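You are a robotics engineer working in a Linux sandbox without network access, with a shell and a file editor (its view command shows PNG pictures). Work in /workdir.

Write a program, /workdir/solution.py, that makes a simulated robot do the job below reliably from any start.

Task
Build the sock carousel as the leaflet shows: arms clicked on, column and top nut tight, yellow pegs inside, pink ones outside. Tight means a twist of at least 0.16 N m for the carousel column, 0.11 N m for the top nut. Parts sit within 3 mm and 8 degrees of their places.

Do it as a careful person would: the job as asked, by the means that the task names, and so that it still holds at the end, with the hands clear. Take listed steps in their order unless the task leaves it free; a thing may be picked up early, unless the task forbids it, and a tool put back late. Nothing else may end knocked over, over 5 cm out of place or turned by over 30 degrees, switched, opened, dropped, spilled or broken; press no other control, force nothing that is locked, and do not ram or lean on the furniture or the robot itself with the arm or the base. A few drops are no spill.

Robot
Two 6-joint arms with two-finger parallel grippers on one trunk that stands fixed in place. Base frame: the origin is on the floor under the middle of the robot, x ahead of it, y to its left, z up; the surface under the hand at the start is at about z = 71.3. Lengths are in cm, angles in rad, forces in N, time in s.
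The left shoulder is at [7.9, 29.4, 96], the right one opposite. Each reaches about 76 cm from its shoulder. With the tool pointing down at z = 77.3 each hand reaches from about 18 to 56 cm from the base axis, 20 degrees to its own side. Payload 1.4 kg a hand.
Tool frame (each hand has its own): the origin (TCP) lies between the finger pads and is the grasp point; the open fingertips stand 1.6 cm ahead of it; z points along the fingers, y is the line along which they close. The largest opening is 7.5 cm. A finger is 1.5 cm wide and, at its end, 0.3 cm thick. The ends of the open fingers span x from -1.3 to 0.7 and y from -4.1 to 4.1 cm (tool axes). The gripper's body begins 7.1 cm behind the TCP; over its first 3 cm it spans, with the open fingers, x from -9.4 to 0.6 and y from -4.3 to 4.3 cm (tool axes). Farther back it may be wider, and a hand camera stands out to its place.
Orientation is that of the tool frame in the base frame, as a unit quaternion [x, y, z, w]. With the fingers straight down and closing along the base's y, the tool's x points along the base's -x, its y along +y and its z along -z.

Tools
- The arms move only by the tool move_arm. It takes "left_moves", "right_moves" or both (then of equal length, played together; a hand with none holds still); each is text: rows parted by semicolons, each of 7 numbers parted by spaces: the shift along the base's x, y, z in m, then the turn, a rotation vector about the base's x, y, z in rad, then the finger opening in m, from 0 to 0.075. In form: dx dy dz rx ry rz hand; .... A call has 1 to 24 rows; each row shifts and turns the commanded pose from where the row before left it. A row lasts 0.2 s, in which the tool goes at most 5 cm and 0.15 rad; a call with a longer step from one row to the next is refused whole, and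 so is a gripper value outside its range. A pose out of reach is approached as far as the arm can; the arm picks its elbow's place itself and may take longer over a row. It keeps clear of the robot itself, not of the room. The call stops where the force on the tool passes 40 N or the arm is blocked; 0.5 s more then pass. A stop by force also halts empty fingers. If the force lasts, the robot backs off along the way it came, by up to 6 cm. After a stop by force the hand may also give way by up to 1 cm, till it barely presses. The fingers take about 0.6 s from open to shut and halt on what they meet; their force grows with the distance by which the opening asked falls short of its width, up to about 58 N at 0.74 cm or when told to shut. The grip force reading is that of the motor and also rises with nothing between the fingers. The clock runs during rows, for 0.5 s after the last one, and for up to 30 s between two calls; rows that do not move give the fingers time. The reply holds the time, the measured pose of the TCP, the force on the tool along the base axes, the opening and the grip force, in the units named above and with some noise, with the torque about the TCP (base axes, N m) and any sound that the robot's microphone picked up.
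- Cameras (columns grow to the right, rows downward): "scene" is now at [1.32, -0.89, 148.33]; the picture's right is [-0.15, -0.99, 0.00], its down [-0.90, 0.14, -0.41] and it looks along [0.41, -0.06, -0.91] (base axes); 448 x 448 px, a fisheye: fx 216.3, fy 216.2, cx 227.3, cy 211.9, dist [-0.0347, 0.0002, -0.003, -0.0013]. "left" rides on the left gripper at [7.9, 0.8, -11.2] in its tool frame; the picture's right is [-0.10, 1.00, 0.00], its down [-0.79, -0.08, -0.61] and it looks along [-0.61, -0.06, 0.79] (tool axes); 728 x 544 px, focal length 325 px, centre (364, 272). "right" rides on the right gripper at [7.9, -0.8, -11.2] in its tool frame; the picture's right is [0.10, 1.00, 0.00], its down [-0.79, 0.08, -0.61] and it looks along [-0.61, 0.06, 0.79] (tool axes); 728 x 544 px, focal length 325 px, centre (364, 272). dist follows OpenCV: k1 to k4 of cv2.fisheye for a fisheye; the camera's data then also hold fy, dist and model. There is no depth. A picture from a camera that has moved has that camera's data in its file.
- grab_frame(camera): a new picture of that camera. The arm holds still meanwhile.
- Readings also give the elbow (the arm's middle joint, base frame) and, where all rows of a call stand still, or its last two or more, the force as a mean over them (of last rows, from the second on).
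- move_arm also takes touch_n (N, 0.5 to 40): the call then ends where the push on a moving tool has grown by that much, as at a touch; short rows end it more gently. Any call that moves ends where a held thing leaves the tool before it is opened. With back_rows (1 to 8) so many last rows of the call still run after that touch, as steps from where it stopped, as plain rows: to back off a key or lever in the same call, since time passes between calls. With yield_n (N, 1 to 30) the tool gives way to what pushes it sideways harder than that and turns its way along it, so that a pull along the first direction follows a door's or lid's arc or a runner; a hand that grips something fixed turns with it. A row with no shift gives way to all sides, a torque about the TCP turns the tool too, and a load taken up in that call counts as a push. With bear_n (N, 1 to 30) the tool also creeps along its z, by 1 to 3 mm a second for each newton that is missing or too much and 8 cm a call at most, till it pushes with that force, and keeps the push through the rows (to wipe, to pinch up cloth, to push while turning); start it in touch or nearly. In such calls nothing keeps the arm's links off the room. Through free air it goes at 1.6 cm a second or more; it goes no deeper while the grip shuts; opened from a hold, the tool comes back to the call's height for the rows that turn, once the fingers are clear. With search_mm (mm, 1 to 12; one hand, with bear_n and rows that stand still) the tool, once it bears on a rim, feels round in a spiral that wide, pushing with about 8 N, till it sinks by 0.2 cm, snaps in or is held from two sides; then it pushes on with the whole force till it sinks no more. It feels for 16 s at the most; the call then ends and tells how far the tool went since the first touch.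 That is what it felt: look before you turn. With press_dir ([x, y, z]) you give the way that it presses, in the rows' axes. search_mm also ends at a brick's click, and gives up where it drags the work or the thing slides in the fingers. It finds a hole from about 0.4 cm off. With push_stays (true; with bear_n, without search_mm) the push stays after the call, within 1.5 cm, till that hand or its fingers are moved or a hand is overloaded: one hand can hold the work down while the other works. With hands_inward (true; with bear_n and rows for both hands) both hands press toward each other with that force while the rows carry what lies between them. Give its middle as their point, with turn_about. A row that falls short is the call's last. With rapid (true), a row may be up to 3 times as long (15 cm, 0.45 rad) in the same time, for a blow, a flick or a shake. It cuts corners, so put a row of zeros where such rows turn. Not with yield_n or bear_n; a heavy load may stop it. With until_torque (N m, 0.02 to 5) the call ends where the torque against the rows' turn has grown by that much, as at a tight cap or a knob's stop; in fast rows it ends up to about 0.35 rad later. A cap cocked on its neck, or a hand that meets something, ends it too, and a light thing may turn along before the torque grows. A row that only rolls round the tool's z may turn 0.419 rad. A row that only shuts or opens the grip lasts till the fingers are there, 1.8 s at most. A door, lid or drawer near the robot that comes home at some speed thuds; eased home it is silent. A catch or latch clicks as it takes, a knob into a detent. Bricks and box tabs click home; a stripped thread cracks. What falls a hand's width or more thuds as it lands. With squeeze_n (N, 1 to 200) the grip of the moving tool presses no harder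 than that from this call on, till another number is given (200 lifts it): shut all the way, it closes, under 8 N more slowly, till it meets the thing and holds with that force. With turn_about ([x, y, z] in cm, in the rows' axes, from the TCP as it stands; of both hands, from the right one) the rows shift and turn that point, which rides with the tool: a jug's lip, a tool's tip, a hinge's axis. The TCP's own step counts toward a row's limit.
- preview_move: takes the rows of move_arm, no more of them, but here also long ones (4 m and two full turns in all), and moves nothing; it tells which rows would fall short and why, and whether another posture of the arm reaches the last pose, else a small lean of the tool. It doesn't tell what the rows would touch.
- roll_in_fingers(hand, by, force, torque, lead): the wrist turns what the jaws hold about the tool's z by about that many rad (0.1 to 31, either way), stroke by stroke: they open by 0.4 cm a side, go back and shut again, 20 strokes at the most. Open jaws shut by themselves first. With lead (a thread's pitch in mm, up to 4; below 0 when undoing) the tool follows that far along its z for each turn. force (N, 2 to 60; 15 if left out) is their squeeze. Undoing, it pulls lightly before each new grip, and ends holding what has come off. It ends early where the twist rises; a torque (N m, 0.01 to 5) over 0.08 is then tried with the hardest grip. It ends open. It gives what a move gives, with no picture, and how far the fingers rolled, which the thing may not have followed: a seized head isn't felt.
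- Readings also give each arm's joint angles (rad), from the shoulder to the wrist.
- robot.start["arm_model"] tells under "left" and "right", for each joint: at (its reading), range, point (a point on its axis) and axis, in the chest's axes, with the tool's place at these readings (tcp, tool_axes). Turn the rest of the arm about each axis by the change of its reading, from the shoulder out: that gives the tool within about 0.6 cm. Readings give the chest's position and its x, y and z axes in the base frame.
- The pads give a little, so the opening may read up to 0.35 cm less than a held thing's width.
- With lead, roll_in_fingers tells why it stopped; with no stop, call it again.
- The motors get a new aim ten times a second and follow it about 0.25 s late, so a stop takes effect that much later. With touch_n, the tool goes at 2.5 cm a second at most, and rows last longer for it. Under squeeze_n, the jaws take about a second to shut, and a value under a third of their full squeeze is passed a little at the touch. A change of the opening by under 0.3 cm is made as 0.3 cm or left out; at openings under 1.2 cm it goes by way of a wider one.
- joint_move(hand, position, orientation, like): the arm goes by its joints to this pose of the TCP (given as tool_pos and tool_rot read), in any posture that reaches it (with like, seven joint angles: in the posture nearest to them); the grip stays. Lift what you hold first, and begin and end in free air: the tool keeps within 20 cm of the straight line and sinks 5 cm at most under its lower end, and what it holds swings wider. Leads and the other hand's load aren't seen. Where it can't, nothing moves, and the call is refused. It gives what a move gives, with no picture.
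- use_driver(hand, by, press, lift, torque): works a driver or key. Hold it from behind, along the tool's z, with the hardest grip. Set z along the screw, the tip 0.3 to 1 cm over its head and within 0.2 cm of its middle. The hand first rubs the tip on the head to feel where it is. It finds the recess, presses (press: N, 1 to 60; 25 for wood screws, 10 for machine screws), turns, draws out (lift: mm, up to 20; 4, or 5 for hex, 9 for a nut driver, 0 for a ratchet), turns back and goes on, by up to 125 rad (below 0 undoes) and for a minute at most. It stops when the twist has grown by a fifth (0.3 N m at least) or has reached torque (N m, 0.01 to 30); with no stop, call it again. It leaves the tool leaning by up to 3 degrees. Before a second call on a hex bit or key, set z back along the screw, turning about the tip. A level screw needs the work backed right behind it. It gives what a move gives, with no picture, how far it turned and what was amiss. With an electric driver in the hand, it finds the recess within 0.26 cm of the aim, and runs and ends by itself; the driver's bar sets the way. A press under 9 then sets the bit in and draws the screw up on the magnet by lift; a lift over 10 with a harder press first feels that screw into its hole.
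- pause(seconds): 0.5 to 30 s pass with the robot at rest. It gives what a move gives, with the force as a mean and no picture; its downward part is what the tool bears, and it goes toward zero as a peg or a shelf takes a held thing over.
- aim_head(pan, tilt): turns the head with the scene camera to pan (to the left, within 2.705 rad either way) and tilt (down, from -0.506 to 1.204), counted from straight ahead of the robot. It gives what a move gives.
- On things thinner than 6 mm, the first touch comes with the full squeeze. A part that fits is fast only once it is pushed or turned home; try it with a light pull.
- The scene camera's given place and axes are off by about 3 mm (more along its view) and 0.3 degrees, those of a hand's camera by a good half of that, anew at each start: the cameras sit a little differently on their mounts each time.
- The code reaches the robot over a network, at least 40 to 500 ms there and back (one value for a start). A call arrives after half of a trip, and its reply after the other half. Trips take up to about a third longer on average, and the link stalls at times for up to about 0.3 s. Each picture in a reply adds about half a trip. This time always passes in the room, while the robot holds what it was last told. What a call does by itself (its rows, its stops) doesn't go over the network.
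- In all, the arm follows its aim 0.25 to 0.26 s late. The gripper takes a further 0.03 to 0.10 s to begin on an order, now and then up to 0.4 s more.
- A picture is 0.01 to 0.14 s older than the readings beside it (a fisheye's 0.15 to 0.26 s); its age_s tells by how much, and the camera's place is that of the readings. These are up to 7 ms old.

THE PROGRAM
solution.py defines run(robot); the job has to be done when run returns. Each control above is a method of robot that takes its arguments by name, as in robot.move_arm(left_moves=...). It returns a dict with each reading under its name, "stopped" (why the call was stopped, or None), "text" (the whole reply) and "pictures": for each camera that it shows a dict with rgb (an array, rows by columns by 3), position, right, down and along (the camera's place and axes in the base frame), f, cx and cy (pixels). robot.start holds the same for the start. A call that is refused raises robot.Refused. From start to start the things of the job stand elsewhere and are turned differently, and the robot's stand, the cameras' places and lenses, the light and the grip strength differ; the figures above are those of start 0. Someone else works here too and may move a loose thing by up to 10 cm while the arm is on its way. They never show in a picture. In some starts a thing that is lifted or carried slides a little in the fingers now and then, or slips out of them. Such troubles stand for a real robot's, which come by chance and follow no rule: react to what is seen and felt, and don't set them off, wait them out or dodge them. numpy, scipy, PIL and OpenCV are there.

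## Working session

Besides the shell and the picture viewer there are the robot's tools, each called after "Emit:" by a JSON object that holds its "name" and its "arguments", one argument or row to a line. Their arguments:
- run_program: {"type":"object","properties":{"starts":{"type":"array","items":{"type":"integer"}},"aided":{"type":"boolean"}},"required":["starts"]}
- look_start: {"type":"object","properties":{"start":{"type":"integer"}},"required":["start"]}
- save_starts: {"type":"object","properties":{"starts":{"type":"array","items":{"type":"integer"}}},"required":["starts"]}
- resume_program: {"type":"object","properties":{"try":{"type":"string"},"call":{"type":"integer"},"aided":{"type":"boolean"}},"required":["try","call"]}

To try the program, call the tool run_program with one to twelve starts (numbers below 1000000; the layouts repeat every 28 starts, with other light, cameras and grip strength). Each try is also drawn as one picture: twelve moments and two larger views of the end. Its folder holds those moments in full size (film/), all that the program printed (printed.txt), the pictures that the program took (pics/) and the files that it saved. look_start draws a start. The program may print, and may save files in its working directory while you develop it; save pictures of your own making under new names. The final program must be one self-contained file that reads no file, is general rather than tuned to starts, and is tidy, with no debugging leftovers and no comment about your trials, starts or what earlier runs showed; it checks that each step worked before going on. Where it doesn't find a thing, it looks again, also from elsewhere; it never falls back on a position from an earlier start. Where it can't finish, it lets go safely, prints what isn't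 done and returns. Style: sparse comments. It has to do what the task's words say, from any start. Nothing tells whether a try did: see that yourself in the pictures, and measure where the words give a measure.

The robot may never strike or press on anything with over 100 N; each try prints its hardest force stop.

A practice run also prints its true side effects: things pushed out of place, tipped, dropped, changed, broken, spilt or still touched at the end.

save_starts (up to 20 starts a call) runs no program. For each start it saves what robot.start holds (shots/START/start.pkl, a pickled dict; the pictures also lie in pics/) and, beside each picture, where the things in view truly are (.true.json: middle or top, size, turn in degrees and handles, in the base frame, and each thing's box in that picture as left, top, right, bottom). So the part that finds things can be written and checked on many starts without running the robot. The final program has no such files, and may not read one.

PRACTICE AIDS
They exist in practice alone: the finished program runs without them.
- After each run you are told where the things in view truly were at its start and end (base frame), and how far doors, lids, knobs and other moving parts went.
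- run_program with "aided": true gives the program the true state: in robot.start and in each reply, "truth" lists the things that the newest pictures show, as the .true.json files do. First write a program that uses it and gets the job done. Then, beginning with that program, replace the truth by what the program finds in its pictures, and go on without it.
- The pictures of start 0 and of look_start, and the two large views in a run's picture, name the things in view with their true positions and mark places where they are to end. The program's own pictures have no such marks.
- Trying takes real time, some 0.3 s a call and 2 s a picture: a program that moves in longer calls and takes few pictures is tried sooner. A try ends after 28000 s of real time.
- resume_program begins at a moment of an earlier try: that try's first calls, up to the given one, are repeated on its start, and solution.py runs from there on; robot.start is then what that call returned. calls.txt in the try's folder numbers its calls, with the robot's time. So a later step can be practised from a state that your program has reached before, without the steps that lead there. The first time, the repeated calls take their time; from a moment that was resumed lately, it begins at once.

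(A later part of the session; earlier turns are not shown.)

```bash
cd /workdir; sed -n 150,319p dev/src/g_job.py; awk -F'[][]' '$2>=699 && $2<=760' runs/047_start1/printed.txt | grep -E "move|TROUBLE" | cut -c1-170
```

```text
            hand, joints, shows = max(options, key=lambda option: option[2] @ weights)
            self.look_from(hand, joints)
            weights[shows] *= 0.35
            trace('search', kind.name, len(self.map.sure(kind)), count)
            if len(self.map.sure(kind)) >= count:
                return True
        return False

    @staticmethod
    def access(hand, frames, grips, heights, picking):
        """For each grip, the cost of the best of these part poses (inf if none can be served), and that pose."""
        tools = (frames[:, None] @ grips.frames).reshape(-1, 4, 4)
        ways = -6 * tools[:, :3, 2] if picking else np.tile(4 * Z, (len(tools), 1))
        joints = hand.joints_for(shifted(tools[:, None], ways[:, None] * np.array([[0], [0.25], [0.6], [1]])))
        leeway = hand.leeway(joints).min(1).reshape(len(frames), -1)
        joints = joints.reshape(*leeway.shape, 4, 6)
        guess = 0.04 / np.maximum(leeway, 1e-3) + 0.1 * np.nan_to_num(joints[..., 0, 4:] ** 2).sum(-1)
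        guess[leeway < 0.015] = np.inf
        costs = np.full(len(grips.widths), np.inf)
        chosen = np.zeros(len(costs), int)
        for k, opening in enumerate(grips.openings(1.8 if picking else 1.1)):
            points = hand_points(opening)
            order = np.argsort(guess[:, k])[:np.isfinite(guess[:, k]).sum()]
            order = order[heights.clearance(carry(tools.reshape(*leeway.shape, 4, 4)[order, k], points)) > 0]
            for batch in np.array_split(order, len(order) // 6 + 1):
                if len(batch) and guess[batch[0], k] + 0.15 < costs[k]:
                    room = heights.arm_clearance(hand, joints[batch, k], points).min(1)
                    total = np.where(room > 0, guess[batch, k] + 0.3 / (room + 0.05), np.inf)
                    if total.min() < costs[k]:
                        costs[k], chosen[k] = total.min(), batch[total.argmin()]
        return costs, frames[chosen]

    def free_spots(self, heights, radius):
        """Places on the table with room round them, those in easy reach of both arms first."""
        room = cv2.distanceTransform(np.uint8(heights.top <= TABLE), cv2.DIST_L2, 5)[::5, ::5] * heights.STEP
        spots = np.c_[np.argwhere(room > -1) * 5 * heights.STEP + heights.CORNER, np.full(room.size, TABLE)]
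        reach = np.array([length((spots - hand.shoulder[:3, 3])[:, :2]) for hand in self.hands])
        score = np.minimum(room.ravel(), radius + 4) - 0.2 * np.abs(reach.min(0) - 36) - 0.1 * reach.max(0)
        score[(room.ravel() < radius + 0.5) | (reach.min(0) > 56) | ~self.room.holds(spots, radius + 1.5)] = -np.inf
        chosen = []
        while np.isfinite(score.max()) and len(chosen) < 14:
            chosen.append(spots[score.argmax()])
            score[length(spots - chosen[-1]) < 5] = -np.inf
        return chosen

    def stages(self, kind, here, heights):
        """Poses in which a part can be set down on the way."""
        spots = self.free_spots(heights, 2.5) + [here] * bool(self.room.holds(here, 3))
        shape = cloud(kind.shape, 0.8)
        for spot in spots:
            for rest, turns, _ in kind.rests[:2]:
                upright = rest[2, 2] > 0.9
                for yaw in yaws(1 if upright and kind in (COLUMN, HUB, NUT) else 12, 2 * PI)[:6 if upright and kind.fold == 2 else 12]:
                    frame = lying_at(kind, rest, yaw, spot)
                    points = carry(frame, shape)
                    if heights.clearance(points + 0.2 * Z) >= 1 and self.room.holds(points, 1.5).all():
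                        yield frame

    def pick_costs(self, hand, part, grips, heights):
        """Like access; a standing peg may also be gripped askew, since the pads turn it true."""
        sources = variants(part.kind, part.frame)
        costs, chosen = self.access(hand, sources, grips, heights, True)
        if part.kind in PEGS.values() and part.upright and (costs + grips.costs).min() > 2.5:
            askew, turned = self.access(hand, np.vstack([sources @ about(Z, turn) for turn in (-0.35, 0.35)]), grips, heights, True)
            better = askew + 1.5 < costs
            costs[better], chosen[better] = askew[better] + 1.5, turned[better]
        return costs, chosen

    def direct(self, part, ends, heights):
        """The moves that take a part straight to one of the ends, which are moves without a source."""
        for hand in self.hands:
            own = [end for end in ends if end.hand is hand]
            if own:
                grips = sum((end.grip for end in own[1:]), own[0].grip)
                for end, cost, source in zip(own, *self.pick_costs(hand, part, grips, heights)):
                    if np.isfinite(cost):
                        yield replace(end, cost=end.cost + cost, part=part, source=source)

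    def holds_on(self, part, heights):
        """For each hand, the best grips that it can take on a part where it lies, with their costs and sources."""
        grips = sum(SPARE_GRIPS[part.kind], GRIPS[part.kind])
        for hand in self.hands:
            costs, sources = self.pick_costs(hand, part, grips, heights)
            order = np.argsort(costs + grips.costs)[:min(8, np.isfinite(costs).sum())]
            if len(order):
                yield hand, grips[order], (costs + grips.costs)[order], sources[order]

    def detours(self, part, onward):
        """Moves that set a part down elsewhere; onward gives the cost of going on from a pose."""
        kind, heights = part.kind, self.heights(part)
        holds = list(self.holds_on(part, heights))
        stages = list(self.stages(kind, part.middle, heights)) if holds else []
        moves = []
        for index in self.random.permutation(len(stages))[:150]:
            options = []
            for hand, grips, costs, sources in holds:
                down, targets = self.access(hand, variants(kind, stages[index]), grips, heights, False)
                k = np.argmin(costs + down)
                options.append(Move(DETOUR + costs[k] + down[k], part, hand, grips[[k]], sources[k], targets[k]))
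            move = min(options, key=lambda option: option.cost)
            if np.isfinite(move.cost):
                moves.append(replace(move, cost=move.cost + onward(move.target)))
            if sum(move.cost < FAR for move in moves) >= 10:
                break
        return moves

    def remoteness(self, place):
        return abs(min(length((place - hand.shoulder[:3, 3])[:2]) for hand in self.hands) - 42)

    def drags(self, part, heights):
        """Moves that slide a flat part over the table with the shut fingertips."""
        if part.kind not in HANDLES or not part.upright:
            return
        body, points = carry(part.frame, cloud(part.kind.shape, 0.8)) + 0.2 * Z, hand_points(0)
        ways = outward(yaws(18, 2 * PI))[:, None] * np.arange(1, 13)[:, None]
        swept = body + ways[:, :, None]
        free = (heights.clearance(swept) >= np.minimum(0.1 * np.arange(1, 13), 0.6)) & self.room.holds(swept, 0).all(-1)
        for hand, (spots, grips, share) in product(self.hands, HANDLES[part.kind]):
            for spot in carry(part.frame, spots):
                behind = ways[:, 0] @ unit((part.middle - spot) * (X + Y))
                hooking = part.kind is NUT and share == 1
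                rows = np.flatnonzero(free[:, 2] & (behind > (0.9 if hooking else -2)))
                if not len(rows) or length((spot - hand.shoulder[:3, 3])[:2]) > 76:
                    continue
                costs, sources = self.access(hand, pose(spot) @ about(Z, yaws(24, 2 * PI)), grips, heights, False)
                for k in np.argsort(costs + grips.costs)[:min(2, np.isfinite(costs).sum())]:
                    joints = hand.joints_for(shifted(sources[k] @ grips.frames[k], ways[rows]))
                    room = np.minimum.accumulate(heights.arm_clearance(hand, joints, points) * free[rows], 1)
                    for row, step in np.argwhere(room > 0):
                        if step % 3 == 2 and step < (3 if share < 1 else 6 if hooking else 12):
                            cost = DETOUR + 1 + costs[k] + grips.costs[k] + 0.3 / (room[row, step] + 0.05)
                            cost += (1 - share) * (3 - behind[rows[row]] + self.random.random())
                            target = shifted(sources[k], ways[rows[row], step])
                            yield Move(cost, part, hand, grips[[k]], sources[k], target, share=share)

    def shifts(self, part, onward):
        """The most promising drags, with the cost of going on."""
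        best = {}
        for move in sorted(self.drags(part, self.heights(part)), key=lambda option: -option.cost):
            best[tuple(np.round(move.way, 1))] = move
        moves = sorted(best.values(), key=lambda move: move.cost + 0.3 * self.remoteness(part.middle + move.way))
        return [replace(move, cost=move.cost + onward(shifted(part.frame, move.way))) for move in moves[:24]]

    def outlook(self, part):
        """A function that tells how hard the part is to grip in a pose, once all is gone but the finished carousel."""
        heights = Heights(self.ground, [(ENVELOPE, self.carousel.frame)] + [(BLOCK.shape, block.frame) for block in self.map.of(BLOCK)])
        return lambda frame: min((costs[0] for _, _, costs, _ in self.holds_on(replace(part, frame=frame), heights)), default=FAR)

    def clearings(self, part):
        """Moves that take a neighbour out of the way of a part that no hand can get at."""
        def is_free(*gone):
            heights = self.heights(part, *gone)
            return any(self.holds_on(part, heights)) or any(
                self.remoteness(part.middle + move.way) < self.remoteness(part.middle) - 4 for move in self.drags(part, heights))
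        blockers = [other for other in self.map.parts if other is not part and other.kind in GRIPS
                    and length(other.middle - part.middle) < 24]
        if not is_free(*blockers):
            return []
        for other in sorted(blockers, key=lambda other: -length(other.middle - part.middle)):
            if is_free(*(rest for rest in blockers if rest is not other)):
                blockers.remove(other)
        moves = []
        for other in blockers:
            outlook = self.outlook(other)
            moves += self.detours(other, lambda frame: outlook(frame) + max(0, 22 - length(frame[:3, 3] - part.middle)))
        return moves


DETOUR, SPIN, FAR = 2.0, 1.2, 30.0
ENVELOPE = Shape().solid(ring(11.3, 0), ring(11.3, 15))
[700] move yellow peg 1.75 right [0.35] [0.06] [1.38] 0 [ 44.8  -32.36  76.64]
[709] TROUBLE the right arm does not reach so far
[717] move yellow peg 1.70 right [0.35] [0.06] [1.38] 0 [ 44.61 -32.29  76.64]
[724] TROUBLE the right arm does not reach so far
[732] move yellow peg 1.69 right [0.35] [0.06] [1.38] 0 [ 44.35 -32.21  76.64]
[740] TROUBLE the right arm does not reach so far
[748] move yellow peg 1.54 right [0.52] [0.14] [1.38] 0 [ 44.3  -32.13  76.64]
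```

```bash
cd /workdir; wc -l dev/src/*.py; cat dev/src/h_build.py | sed -n 1,420p
```

```text
   105 dev/src/a_geom.py
   167 dev/src/b_shapes.py
   401 dev/src/c_vision.py
   302 dev/src/d_arm.py
   183 dev/src/e_space.py
   208 dev/src/f_hand.py
   319 dev/src/g_job.py
   650 dev/src/h_build.py
  2335 total


# ---------------------------------------------------------------- the carousel

HUB_SEAT, NUT_SEAT = FOOT_TOP + COLLAR_TOP, FOOT_TOP + SPINDLE_TOP
ARM_SLOTS = about(Z, yaws(4, 2 * PI)) @ pose([PIN_RADIUS - PIN_HOLE, 0, HUB_TOP])
SAG = 0.065


@dataclass
class Fitting:
    """slots: where the parts of a kind belong, on the foot or on the hub. lip: the part's point that leads in.
    entry: its way from the first touch to the seat. slack: how far it may miss then. rest: where it is let go."""
    slots: np.ndarray
    lip: tuple
    entry: float
    slack: tuple
    rest: float


ROUND_SLACK = (0.08, 0.08, 0.3, 0.04, 0.04, 1)
FITTINGS = {COLUMN: Fitting(pose([FOOT_TOP * Z]), (0, 0, 0), STUD_TOP - FOOT_TOP, ROUND_SLACK, 0.4),
            HUB: Fitting(pose([HUB_SEAT * Z]), (0, 0, 0), COLUMN_TOP - COLLAR_TOP, ROUND_SLACK, 0),
            ARM: Fitting(ARM_SLOTS, (PIN_HOLE, 0, 0), PIN_TOP - HUB_TOP, (0.055, 0.07, 0.3, 0.04, 0.04, 0.06), 0),
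            NUT: Fitting(pose([NUT_SEAT * Z]), (0, 0, 0), COLUMN_TOP - SPINDLE_TOP, ROUND_SLACK, 0.6),
            **{kind: Fitting(ARM_SLOTS @ pose([PEG_HOLES[colour], 0, ARM_TOP - PEG_NECK]), (0, 0, 0), PEG_NECK,
                             (0.15, 0.04, 0.3, 0.05, 0.06, 0.06), 0) for colour, kind in PEGS.items()}}
ON_HUB = (ARM, *PEGS.values())


class Carousel:
    """What has been built. filled lists kinds with their slots' numbers; the hub spins and rocks on its spindle."""

    def __init__(self, place):
        self.frame, self.filled = pose([*place[:2], TABLE]), []
        self.spun, self.lost = np.eye(4), False
        self.update()

    def update(self):
        self.stem, self.rotor = Shape().add(FOOT.shape, UPRIGHT), Shape().add(DISC, UPRIGHT).add(PINS, UPRIGHT)
        for kind, index in self.filled:
            if kind in (COLUMN, ARM, NUT):
                (self.rotor if kind is ARM else self.stem).add(kind.shape, FITTINGS[kind].slots[index])

    def remove(self, kind, index):
        self.filled.remove((kind, index))
        self.update()

    def count(self, kind):
        return (kind is FOOT) + sum(other is kind for other, _ in self.filled)

    @property
    def hub(self):
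        return self.frame @ pose(HUB_SEAT * Z) @ self.spun

    def slot(self, kind, index):
        return (self.hub if kind in ON_HUB else self.frame) @ FITTINGS[kind].slots[index]

    def pegs(self):
        return [(kind.shape, self.slot(kind, index)) for kind, index in self.filled if kind in PEGS.values()]

    def bodies(self):
        return [(self.stem, self.frame)] + [(self.rotor, self.hub)] * self.count(HUB) + self.pegs()

    def rockings(self):
        """The hub as it was, level, and sagging to its heavy side."""
        level = about(Z, heading(self.spun[:3, 0]))
        heavy = sum((ARM_SLOTS[index, :3, 0] for kind, index in self.filled if kind is ARM), np.zeros(3))
        sagging = level @ pose(1.6 * SAG * Z, SAG * np.cross(Z, unit(heavy)))
        return [self.spun, level] + [sagging] * bool(length(heavy) > 0.5) if self.count(ARM) else [level]

    def fit_stem(self, picture, frame):
        prior = stiffness([0.4, 0.4, 0.12, 0.006, 0.006, 0.01])
        others = [(shape, frame @ inverse(self.frame) @ place) for shape, place in self.bodies()[1:]]
        return fit([picture.covered(others, 0.15)], self.stem, frame, prior, reaches=(8, 6, 4, 3, 2, 2))

    def locate(self, picture, turn=0.0):
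        """Finds the foot and the hub, which may have spun by turn; gives both fits."""
        stem = self.fit_stem(picture, self.frame)
        if stem.met < 0.5:
            stem = max(stem, self.fit_stem(picture, snap(picture, FOOT, self.frame, 3)), key=lambda result: result.met)
        if stem.met < 0.35:
            self.lost = True
            raise Trouble('the carousel is not where it was')
        self.frame = pose([*stem.frame[:2, 3], TABLE])
        if not self.count(HUB):
            return stem, None
        seat, scene = stem.frame @ pose(HUB_SEAT * Z), picture.covered([(self.stem, stem.frame)], -0.02)
        turns = np.arange(-int(turn / 0.025), int(turn / 0.025) + 1) * 0.025
        trials = [(agreement(scene, self.rotor, seat @ about(Z, angle) @ rocking, 3) - 0.05 * min(abs(angle), 0.5),
                   seat @ about(Z, angle) @ rocking) for rocking in self.rockings()[:3 if turn else 1] for angle in turns]
        scene = scene.covered([(shape, seat @ self.spun @ inverse(self.hub) @ frame) for shape, frame in self.pegs()]
                              * (turn < 0.3), 0.1)
        prior = stiffness([0.1, 0.1, 0.1, *[0.03 if self.count(ARM) else 0.003] * 2, 0.04 if turn else 0.012])
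        rotor = max((fit([scene], self.rotor, frame, prior, nudge(frame, np.r_[seat[:3, 3] - frame[:3, 3], 0, 0, 0]),
                         (4, 3, 2, 2)) for _, frame in sorted(trials, key=lambda trial: -trial[0])[:4]),
                    key=lambda result: result.met)
        self.spun = inverse(seat) @ rotor.frame
        return stem, rotor

    def inspect(self, picture, stem, kind, index):
        """How far above its seat a fitted part stands: inf if it is missing, nan if this picture cannot tell."""
        frames = {entry: stem.frame @ inverse(self.frame) @ self.slot(*entry) for entry in self.filled}
        seat, lip = frames.pop((kind, index)), FITTINGS[kind].lip
        scene = picture.covered([(FOOT.shape, stem.frame)] + [(entry[0].shape, frame) for entry, frame in frames.items()], -0.02)
        trials = shifted(seat, np.outer(np.arange(0, FITTINGS[kind].entry, 0.15), Z))
        start = max(trials, key=lambda frame: agreement(scene, kind.shape, frame, 3))
        result = fit([scene], kind.shape, start, stiffness([0.06, 0.06, 0.2, 0.02, 0.02, 0.02]), reaches=(4, 3, 2, 2))
        points = carry(result.frame, 0.8 * cloud(kind.shape, 0.4) + 0.2 * kind.shape.middle)
        shown = scene.shows(points)
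        colour = picture.masks[kind.colour][picture.index(points[shown])].sum() / (shown.sum() + 1)
        height = point(result.frame - seat, lip)[2]
        trace('inspect', kind.name, index, height, 'met', result.met, result.count, 'colour', colour, shown.mean())
        if shown.mean() < 0.2 or result.count < 20:
            return np.nan
        return height if result.met > 0.4 and colour > 0.3 else np.inf if colour < 0.3 else np.nan

    def sight(self, picture, kind, index, turn=0.0):
        """A slot's pose as this picture has it."""
        stem, rotor = self.locate(picture, turn)
        LAST[:] = stem, rotor
        slot = FITTINGS[kind].slots[index]
        if kind not in PEGS.values():
            return (rotor if kind is ARM else stem).frame @ slot
        scene = picture.covered([(self.stem, stem.frame)] + self.pegs(), 0.1)
        arm = fit([scene], ARM.shape, rotor.frame @ ARM_SLOTS[index], stiffness([0.1] * 3 + [0.02] * 3), reaches=(3, 2, 2))
        return arm.frame @ inverse(ARM_SLOTS[index]) @ slot


LAST = []


# ---------------------------------------------------------------- building

def regard_load(hand, picture):
    """Finds how the part sits in the fingers; it can slide and swivel between the pads."""
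    load, pads = hand.load, hand.here @ pose(0.7 * Z)
    shape, centre = load.kind.shape, hand.here @ load.seat

    def fit_from(start):
        arm = lever(pads[:3, 3] - start[:3, 3])
        prior = arm.T @ stiffness([0.2, 0.06, 0.15, 0.02, 0.06, 0.02], pads[:3, :3]) @ arm
        return fit([picture], shape, start, prior, reaches=(7, 5, 4, 3, 2, 2))
    result = fit_from(centre)
    if result.met < 0.7:
        slips = [pads @ pose([0.3 * (x - 3), 0, 0.3 * (z - 3)], 0.1 * (turn - 3) * Y) @ inverse(pads) @ centre
                 for x, z, turn in np.ndindex(7, 7, 7)]
        slips.sort(key=lambda frame: -agreement(picture, shape, frame, 4))
        other = max(map(fit_from, slips[:5]), key=lambda option: option.met)
        result = other if other.met > result.met + 0.1 else result
    load.seat = inverse(hand.here) @ result.frame
    picture.cover(shape, result.frame, 0.1)
    return result


PECKS = [(0, 0), (0, 0), (1, 0), (-1, 0), (0, 0.7), (0, -0.7), (2, 0), (-2, 0), (1, 1), (-1, -1), (1, -1), (-1, 1),
         (3, 0), (-3, 0)]
SWEEP = 1.8


@dataclass
class Thread:
    """knob: the height at which the part is turned; twist: the reading at which it is tight, joint friction included."""
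    knob: float
    strokes: int
    twist: float


THREADS = {COLUMN: Thread(7.5, 7, 0.42), NUT: Thread(2.2, 12, 0.36)}


def cheapest(moves):
    return min((move.cost for move in moves), default=np.inf)


class Builder(Workplace):
    def confirm(self, picture, part, guess, planned, slack):
        """The motion that takes the part from planned to where this picture has it, near guess."""
        kind, corners = part.kind, carry(part.frame, part.kind.shape.corners)
        others = [(other.kind.shape, guess @ inverse(kind.like(part.frame, guess)) @ other.frame)
                  for other in self.map.parts if other is not part and length(other.middle - part.middle) < 15
                  and other.kind.shape.hides(carry(inverse(other.frame), corners), point(inverse(other.frame), picture.eye)).any()]
        scene = picture.covered(others, 0.05)
        sighting = judge(scene, kind, guess, 0, 0.2)
        if sighting.fit.met < 0.65:
            sighting = max(sighting, judge(scene, kind, snap(scene, kind, guess, 1.5), 0, 0.2), key=lambda one: one.fit.met)
        inside = coverage(scene, kind, sighting.fit.frame)[1]
        frame = shifted(sighting.frame, point(sighting.fit.frame - sighting.frame, kind.shape.middle))
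        trace('confirm', kind.name, sighting.fit.met, sighting.fit.count, inside, gap(frame, planned), gap(frame, sighting.frame)[:3])
        if part not in self.map.parts or sighting.fit.met < 0.45 or inside < 0.55:
            part.merit *= 0.8
        elif self.map.agrees(replace(part, frame=frame), planned, slack):
            return kind.like(frame, planned) @ inverse(planned)
        else:
            self.map.put(kind, shifted(sighting.frame, (part.rest - sighting.frame)[2, 3] * Z), 0.6, part)
        raise Trouble('the %s is not where it was' % kind.name)

    def approach(self, move, way, opening):
        """Comes to within way of a grip and looks at the part again; gives the motion that mends the plan."""
        hand, part, planned = move.hand, move.part, move.part.frame
        self.travel(hand, hand.joints_for(shifted(move.source @ move.grip.frames[0], way)), opening)
        picture = self.scan(hand)
        picture.camera, guess = hand.here @ hand.lens(), part.frame
        for seen, relative, _ in picture.view.notes:
            if seen is part:
                guess = shifted(guess, point(picture.camera @ relative - guess, part.kind.shape.middle))
        return self.confirm(picture, part, guess, planned, 1.3)

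    def pick(self, move):
        hand, part, grip, width = move.hand, move.part, move.grip.frames[0], move.grip.widths[0]
        planned, tool = part.frame, move.source @ grip
        motion = self.approach(move, -6 * tool[:3, 2], width + 1.9)
        hand.settle(motion @ tool @ pose(-2.4 * Z), 0.3, 3)
        tool = self.confirm(hand.look(), part, motion @ planned, motion @ planned, 0.5) @ motion @ tool
        if not hand.slide(tool, 0.8):
            raise Trouble('something is in the way of the %s' % part.kind.name)
        hand.settle(tool, 0.3, 3)
        trace('pick miss', gap(tool, hand.here))
        hand.stay(1, 0, squeeze_n=200)
        self.map.parts.remove(part)
        step = gap(inverse(hand.here) @ tool, UPRIGHT) * [1, 0, 1, 0, 1, 0]
        hand.load = Load(part.kind, pose(step[:3], step[3:]) @ inverse(grip), width, move)
        hand.check_load()
        hand.slide(shifted(hand.here, 4 * Z))
        hand.check_load()

    def drag(self, move):
        hand, part = move.hand, move.part
        tool = self.approach(move, 4 * Z, 0.0) @ move.source @ move.grip.frames[0]
        hand.settle(shifted(tool, 1.3 * Z), 0.25, 3)
        hand.slide(tool, 0.4, push=2)
        start = hand.here
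        trace('drag from', gap(start, tool), hand.force, near(hand.robot, part.kind.name, part.middle, 8))
        hand.slide(shifted(tool, move.way / move.share), 0.6, push=2.5)
        self.map.put(part.kind, shifted(part.frame, move.share * (hand.here - start)[:3, 3] * (X + Y)), 0.55, part)
        trace('drag to', gap(hand.here, tool), hand.force, move.way)
        hand.slide(shifted(hand.here, 4 * Z), 0.8)
        self.scan(hand)
        trace('dragged', near(hand.robot, part.kind.name, part.middle, 8))

    def let_go(self, hand, way):
        hand.stay(2, hand.load.width + 1.2)
        hand.load = None
        hand.slide(shifted(hand.here, 1.5 * unit(way)), 0.8)
        hand.slide(shifted(hand.here, way - 1.5 * unit(way)))

    def set_down(self, hand, target):
        kind, lean = hand.load.kind, hand.load.move.grip.leans[0]
        self.travel(hand, hand.joints_for(shifted(target, 3 * Z) @ inverse(hand.load.seat)))
        hand.check_load()
        regard_load(hand, hand.look())
        tool = target @ inverse(hand.load.seat)
        hand.settle(shifted(tool, 0.7 * Z), 0.15, 3)
        hand.slide(shifted(tool, -0.15 * Z), 0.4)
        frame = shifted(target, ((hand.here @ hand.load.seat)[:3, 3] - target[:3, 3]) * (X + Y))
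        self.map.put(kind, frame, 0.7)
        self.let_go(hand, -6 * hand.here[:3, 2] if abs(lean) > 1 else 5 * Z)
        self.scan(hand)

    def aim_load(self, hand, index, turn=0.0):
        """Looks at the load and the carousel; gives the pose of the load's slot."""
        hand.check_load()
        picture, kind = hand.look(), hand.load.kind
        held = regard_load(hand, picture)
        slot = self.carousel.sight(picture, kind, index, turn)
        debug(hand, picture, held, *LAST)
        return kind.like(slot, held.frame)

    def enter(self, hand, index):
        """Lines the load up over its slot and dips it past the rim, a little to the side if it has met the rim."""
        load, fitting = hand.load, FITTINGS[hand.load.kind]
        lip, turn = pose(fitting.lip), 0.2
        for along, across in PECKS:
            for look in range(4):
                slot = self.aim_load(hand, index, turn * (look == 0))
                rim, tip = shifted(slot, fitting.entry * Z) @ lip, load.seat @ lip
                sight = unit((rim[:3, 3] - point(hand.here, hand.lens()[:3, 3])) * (X + Y))
                aim = tip, shifted(rim, 0.07 * (along * sight + across * np.cross(Z, sight))), 0.45, fitting.slack
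                miss = hand.miss(*aim)[0]
                trace('   miss', miss)
                if look and length(miss) < 0.8 + 0.25 * look:
                    break
                if length(miss) > 4:
                    hand.settle(shifted(rim, 0.55 * Z) @ inverse(tip), 0.3, 2)
                hand.trim(*aim)
            hand.dip(tip, (hand.here @ tip)[2, 3] - rim[2, 3] + 0.85)
            sunk = rim[2, 3] - (hand.here @ tip)[2, 3]
            trace('dip', sunk, hand.force, near(hand.robot, load.kind.name.split()[-1], rim[:3, 3], 5))
            if sunk > 0.4:
                return slot
            hand.slide(shifted(hand.here, 0.8 * Z), 0.5)
        raise Trouble('the %s does not go in' % load.kind.name)

    def click(self, hand, tool):
        """Presses harder and harder until the snap is heard."""
        joints = np.tile(hand.joints_for(tool), (2, 1))
        for push in (6, 12, 17, 22, 27, 32):
            if 'snap' in hand.heard or not hand.follow(joints, push):
                break
            trace('push', push, hand.force, hand.heard)
        hand.follow(joints)
        return 'snap' in hand.heard

    @staticmethod
    def press(hand, tool):
        """Pushes a peg down through its tight hole, no harder than it needs."""
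        push = 6
        for _ in range(14):
            before = (hand.here - tool)[2, 3]
            hand.slide(shifted(tool, max(before - 1.2, -0.4) * Z), 0.5, push=push)
            after = (hand.here - tool)[2, 3]
            trace('press', push, after, hand.force)
            if before - after < 0.35:
                if after < -0.025 * push or push > 22:
                    break
                push += 3
        hand.follow(np.tile(hand.joints_for(shifted(tool, (max(after, 0) + 0.1) * Z)), (2, 1)))

    def mount(self, move):
        hand, kind = move.hand, move.part.kind
        fitting, carousel = FITTINGS[kind], self.carousel
        self.travel(hand, hand.joints_for(shifted(move.target, (fitting.entry - fitting.rest + 1.8) * Z) @ inverse(hand.load.seat)))
        hand.heard = ''
        slot = self.enter(hand, move.index)
        tool = shifted(slot, fitting.rest * Z) @ inverse(hand.load.seat)
        if kind is ARM:
            if not self.click(hand, tool):
                raise Trouble('the arm does not click')
        elif kind in PEGS.values():
            self.press(hand, tool)
        else:
            hand.slide(tool, 0.6, push=2)
        trace('seated', gap(hand.here, tool), hand.force, near(hand.robot, kind.name.split()[-1], slot[:3, 3], 3))
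        self.let_go(hand, 4.5 * Z)
        carousel.filled.append((kind, move.index))
        carousel.update()
        self.check(hand, [(kind, move.index)], PI / 4 if kind is HUB else 0.4)

    def check(self, hand, entries, turn):
        """Makes sure that these fitted parts sit home, looking again from elsewhere where a picture leaves doubt."""
        carousel, heights = self.carousel, {entry: [] for entry in entries}
        for look in range(5):
            if look or not hand:
                hand = self.face_carousel(heights)
            picture = hand.look()
            LAST[:] = stem, _ = carousel.locate(picture, turn)
            debug(hand, picture, None, *LAST)
            for (kind, index), seen in list(heights.items()):
                limit = 0.2 + (FITTINGS[kind].rest + 0.3) * (kind in THREADS and kind not in self.tight)
                height = carousel.inspect(picture, stem, kind, index)
                seen += [height] * (not np.isnan(height))
                if height < limit:
                    del heights[kind, index]
                elif len(seen) > 1 and min(seen[-2:]) == np.inf:
                    carousel.remove(kind, index)
                    self.tight.discard(kind)
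                    raise Trouble('the %s has not stayed in its place' % kind.name)
                elif len(seen) > 1 and max(seen[-2:]) < np.inf:
                    self.push_home(kind, index, seen[-1])
                    seen.clear()
                    break
            if not heights:
                return
        raise Trouble('not seen to sit home: ' + ', '.join(kind.name for kind, _ in heights))

    def face_carousel(self, entries):
        """Takes a hand to where its camera sees these parts from the side."""
        spots = np.array([point(self.carousel.slot(kind, index), kind.shape.middle + Z) for kind, index in entries])
        options = []
        for hand in self.hands:
            joints, shows = self.viewpoints(hand, spots, np.ones(len(spots)), 300)
            sights = spots.mean(0) - hand.camera(joints, 0.0, hand.errors)[:, :3, 3]
            scores = shows.sum(1) - 0.1 * length(sights) - 2 * np.abs(unit(sights)[:, 2] + 0.65)
            options += [(score, hand, stop) for score, stop in zip(scores, joints)]
        _, hand, joints = max(options, key=lambda option: option[0] + 0.7 * self.random.random())
        self.travel(hand, joints)
        return hand

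    def push_home(self, kind, index, height):
        """Presses a part that stands proud with the shut fingertips."""
        if kind in THREADS:
            self.tight.discard(kind)
            return
        top = pose({HUB: (1.0, 0, HUB_TOP), ARM: (PIN_HOLE + 1.2, 0, ARM_TOP)}.get(kind, (0, 0, PEG_TOP)))
        spots = shifted(self.carousel.slot(kind, index) @ top, (height + 1.2) * Z) @ about(Z, yaws(24, 2 * PI))
        heights, options = self.heights(), []
        for hand in self.hands:
            costs, frames = self.access(hand, spots, TOUCHES, heights, False)
            options += zip(costs + 4 * TOUCHES.costs, [hand] * len(costs), frames @ TOUCHES.frames)
        cost, hand, tool = min(options, key=lambda option: option[0])
        if not np.isfinite(cost):
            raise Trouble('no hand can press the %s home' % kind.name)
        self.travel(hand, hand.joints_for(shifted(tool, 3 * Z)), 0.0)
        tool = shifted(tool, (self.aim_at(hand, kind, index, 0.2) @ top - spots[0])[:3, 3])
        hand.settle(shifted(tool, (height + 0.8) * Z), 0.15, 3)
        hand.heard = ''
        (self.click if kind is ARM else self.press)(hand, tool)
        hand.slide(shifted(hand.here, 4 * Z))

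    def screw(self, kind):
        """Turns the part down stroke by stroke, and tightens it once it stops."""
        carousel, thread, opening = self.carousel, THREADS[kind], GRIPS[kind].widths[0] + 2.8
        hand = min(self.hands, key=lambda other: length(other.shoulder[:3, 3] - carousel.frame[:3, 3]))
        knob = FITTINGS[kind].slots[0] @ pose(thread.knob * Z)
        facing = heading(carousel.frame[:3, 3] - hand.shoulder[:3, 3])

        def come_over():
            self.travel(hand, hand.joints_for(tool_pose(point(carousel.frame @ knob, 5 * Z), facing, 0, -SWEEP)), opening)
            picture = hand.look()
            LAST[:] = carousel.locate(picture, PI / 4)
            debug(hand, picture, None, *LAST)
            tool = tool_pose((LAST[0].frame @ knob)[:3, 3], facing)
            hand.settle(shifted(tool, 2.5 * Z) @ about(Z, -SWEEP), 0.2, 2)
            return tool
        tool = come_over()
        for count in range(thread.strokes + 10):
            level = shifted(tool, (0.1 + FITTINGS[kind].rest * max(0, 1 - count / thread.strokes)) * Z)
            if self.stroke(hand, level, opening, kind):
                continue
            hand.slide(shifted(hand.here, 4 * Z))
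```

```bash
cd /workdir; sed -n 420,660p dev/src/h_build.py
```

```text
            hand.slide(shifted(hand.here, 4 * Z))
            tool = come_over()
            if self.tighten(hand, tool, opening, thread.twist):
                self.tight.add(kind)
                hand.slide(shifted(hand.here, 5 * Z))
                return
        raise Trouble('the %s does not get tight' % kind.name)

    @staticmethod
    def stroke(hand, tool, opening, kind):
        """Half a turn with a light grip; tells whether the part ran freely."""
        hand.slide(tool @ about(Z, -SWEEP))
        hand.stay(1, 0, squeeze_n=22)
        if hand.width < opening - 3.5:
            hand.stay(1, opening)
            raise Trouble('there is nothing to turn')
        rolls = np.linspace(-SWEEP, SWEEP, 15)[1:]
        free = hand.follow(hand.joints_for(tool @ about(Z, rolls)), 2, rapid=True, until_torque=0.11) and hand.torque[2] < 0.2
        trace('stroke', free, hand.joints[5], hand.torque, hand.force, hand.width, (hand.here - tool)[:3, 3], (hand.reply['stopped'] or '')[:70],
              tr(hand.robot, kind.name.split()[-1])[-1:])
        hand.stay(1, opening)
        if free:
            hand.follow(hand.joints_for(tool @ about(Z, rolls[::-1] - 0.25)), rapid=True)
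        return free

    @staticmethod
    def tighten(hand, tool, opening, twist):
        """Winds the wrist up little by little with a firm grip, leaning on the part; tells whether it bore the twist."""
        start = tool @ about(Z, -SWEEP)
        hand.slide(start)
        hand.settle(start, 0.2, 2)
        hand.stay(1, 0, squeeze_n=200)
        start, tight = hand.here, False
        for roll in np.arange(0, 0.5, 0.015):
            hand.follow(hand.joints_for(start @ about(Z, [roll, roll])), 8)
            trace('tighten', roll, hand.joints[5], hand.torque, hand.force, tr(hand.robot, 'column', 'nut', 'foot'), hand.heard)
            tight = hand.torque[2] > twist
            if tight or roll > 0.15 and hand.torque[2] < 0.17:
                break
        hand.follow(np.tile(hand.joints, (2, 1)) - 0.01 * np.eye(6)[5])
        hand.stay(2, opening)
        return tight

    def add(self, kind):
        if not self.search(kind, 1, 12):
            raise Trouble('the %s is not to be seen' % kind.name)
        move = (not self.carousel.count(ARM) and self.rescue()) or self.choose(kind)
        for again in (True, True, False):
            if move.spin:
                trace('spin', move.spin)
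                self.turn_hub(move.spin)
                move = self.choose(kind, again)
        self.carry_out(move)

    def carry_out(self, move):
        trace('move', move.part.kind.name, move.cost, move.hand.name, move.grip.leans, move.grip.costs, move.grip.widths, move.index, move.part.middle)
        if not move.grip.widths[0]:
            return self.drag(move)
        self.pick(move)
        if move.index is None:
            self.set_down(move.hand, move.target)
        else:
            self.mount(move)

    def put_back(self, hand):
        """Sets the load down where it came from, or else on a free spot."""
        load, heights = hand.load, self.heights()
        source = load.move.source
        for frame in [source, *self.stages(load.kind, source[:3, 3], heights)]:
            cost, target = self.access(hand, variants(load.kind, frame), load.move.grip, heights, False)
            if np.isfinite(cost[0]) and heights.clearance(carry(frame, cloud(load.kind.shape, 0.8)) + 0.2 * Z) >= 0.3:
                return self.set_down(hand, target[0])
        raise Trouble('no room to put the %s down' % load.kind.name)

    def recover(self):
        """Empties the hands, lifts them clear and takes stock."""
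        for hand in self.hands:
            kind, low = hand.load and hand.load.kind, self.heights().clearance(carry(hand.here, hand.points())) < 2
            if kind and not hand.holds():
                hand.stay(2, max(hand.width, hand.load.width) + 1.2)
                hand.load = None
            if low:
                hand.slide(shifted(hand.here, 4 * Z), 0.8)
            if hand.load:
                self.put_back(hand)
            elif kind:
                self.scan(hand)
                self.search(kind, self.loose(kind), 5)
        if self.carousel and self.carousel.lost:
            self.park(self.hands)
            self.carousel.frame = snap(self.overview(), FOOT, self.carousel.frame, 13)
            self.carousel.lost = False

    def attempt(self, step, *arguments):
        """Tries a step until it goes through."""
        for self.doubt in range(8):
            try:
                if self.doubt:
                    self.recover()
                return step(*arguments)
            except (Trouble, self.robot.Refused) as trouble:
                print('Trying again:', trouble)
                trace('TROUBLE', trouble)
        raise Trouble('too many setbacks')

    def look_round(self):
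        self.take_in(self.overview(), 0.3)
        for hand in self.hands:
            self.survey(hand, 8)
        for kind in KINDS[:-1]:
            self.search(kind, kind.count, 4)
        if not self.map.sure(FOOT):
            raise Trouble('the foot is not to be seen')
        foot = self.map.sure(FOOT)[0]
        self.map.parts.remove(foot)
        self.carousel = Carousel(foot.middle)

    def next_step(self):
        """Does the next thing that the leaflet asks for; tells whether all is built and checked."""
        if not self.carousel:
            return self.look_round()
        for kind in FITTINGS:
            if self.loose(kind):
                return self.add(kind)
            if kind in THREADS and kind not in self.tight:
                return self.screw(kind)
        self.check(None, self.carousel.filled, 0.4)
        return len(self.tight) == len(THREADS)

    def build(self):
        for _ in range(70):
            if self.attempt(self.next_step):
                return self.park(self.hands)
            checkpoint(self)
        raise Trouble('it takes too many steps')

    def give_up(self):
        """Puts down what is held, draws the hands back and tells what is left to do."""
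        for step in (self.recover, lambda: self.park(self.hands)):
            try:
                step()
            except (Trouble, self.robot.Refused):
                pass
        left = ['%s (%d)' % (kind.name, self.loose(kind)) for kind in FITTINGS if self.loose(kind)]
        left += ['tightening the ' + kind.name for kind in THREADS if kind not in self.tight]
        return ', '.join(left) or 'the last check'

    def endings(self, kind, spins):
        """For each hand and grip, the best way to hold a part at a free slot, with the hub spun by one of spins."""
        carousel, grips, best = self.carousel, GRIPS[kind], {}
        free = [index for index in range(kind.count) if (kind, index) not in carousel.filled]
        spun = carousel.spun
        for angle in spins:
            carousel.spun = about(Z, angle) @ spun
            heights = self.heights()
            goals = np.array([variants(kind, shifted(carousel.slot(kind, index), FITTINGS[kind].rest * Z)) for index in free])
            for hand in self.hands:
                costs, targets = self.access(hand, goals.reshape(-1, 4, 4), grips, heights, False)
                costs += grips.costs + (SPIN + 0.2 * abs(angle)) * bool(angle) + self.doubt * self.random.random(len(costs))
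                for k in np.flatnonzero(np.isfinite(costs)):
                    index = free[length(goals[:, 0, :3, 3] - targets[k][:3, 3]).argmin()]
                    if (hand, k) not in best or costs[k] < best[hand, k].cost:
                        best[hand, k] = Move(costs[k], None, hand, grips[[k]], None, targets[k], index, angle)
        carousel.spun = spun
        return list(best.values())

    def choose(self, kind, may_spin=True):
        """The next move toward fitting a part of this kind: straight, else by a new grip, else by clearing room."""
        may_spin = may_spin and kind in ON_HUB and self.carousel.count(ARM)
        ends = self.endings(kind, wrap(yaws(12, 2 * PI)) if may_spin else [0.0])
        if not ends:
            raise Trouble('no hand can put the %s in its place' % kind.name)
        parts = {part: self.heights(part) for part in self.map.sure(kind)[:self.loose(kind)]}
        moves = [move for part, heights in parts.items() for move in self.direct(part, ends, heights)]
        if cheapest(moves) > DETOUR + 2.5 + self.doubt:
            for part, heights in parts.items():
                def onward(frame):
                    moved = replace(part, frame=frame)
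                    return min(cheapest(self.direct(moved, ends, heights)), FAR + self.remoteness(moved.middle))
                moves += self.detours(part, onward)
                if cheapest(moves) > 9:
                    moves += self.shifts(part, onward)
        for part in parts:
            if cheapest(moves) >= FAR:
                moves += self.clearings(part)
        if not moves:
            raise Trouble('no hand can take hold of the %s' % kind.name)
        return min(moves, key=lambda move: move.cost)

    def rescue(self):
        """A move for a part that the finished carousel would shut in, if there is one."""
        for part in self.map.parts:
            if part.kind in (NUT, *ON_HUB) and length(part.middle - self.carousel.frame[:3, 3]) < 24:
                outlook = self.outlook(part)
                moves = self.detours(part, outlook) if outlook(part.frame) > 4 else []
                if cheapest(moves) < FAR:
                    return min(moves, key=lambda move: move.cost)
        return None

    def turn_hub(self, angle):
        """Leads an arm round between the open fingers, by as much of angle as a hand can."""
        carousel, heights, options = self.carousel, self.heights(), []
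        surroundings = Heights(self.ground)
        turns = carousel.frame @ about(Z, np.linspace(0, angle, 13)) @ inverse(carousel.frame)
        for hand, (kind, index) in product(self.hands, carousel.filled):
            if kind is ARM:
                frame = carousel.slot(ARM, index)
                for cost, grip in zip(self.access(hand, frame[None], STRADDLES, heights, False)[0] + STRADDLES.costs, STRADDLES.frames):
                    joints = hand.joints_for(shifted(turns[:, None] @ frame @ grip, np.outer([0, 4], Z)))
                    steps = np.cumprod(surroundings.arm_clearance(hand, joints, hand_points(3.5)).min(1) >= 1).sum()
                    options.append((cost - 0.5 * steps, steps, hand, index, grip))
        cost, steps, hand, index, grip = min(options, key=lambda option: option[0])
        if not np.isfinite(cost) or steps < 3:
            raise Trouble('no hand can turn the hub')
        self.travel(hand, hand.joints_for(shifted(carousel.slot(ARM, index) @ grip, 4 * Z)), 3.5)
        tool = self.aim_at(hand, ARM, index, 0.2) @ grip
        hand.settle(shifted(tool, 2.5 * Z), 0.3, 2)
        hand.slide(tool)
        angle *= (steps - 1) / 12
        arc = carousel.frame @ about(Z, np.linspace(0, angle, int(abs(angle) / 0.1) + 2)) @ inverse(carousel.frame) @ tool
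        joints = hand.joints_for(arc)
        hand.follow(joints[np.cumprod(hand.leeway(joints) > -0.02) > 0])
        carousel.spun = about(Z, angle) @ carousel.spun
        hand.slide(shifted(hand.here, 4 * Z))
        self.aim_at(hand, ARM, index, 0.4)

    def aim_at(self, hand, kind, index, turn):
        picture = hand.look()
        slot = self.carousel.sight(picture, kind, index, turn)
        debug(hand, picture, None, *LAST)
        return slot
```

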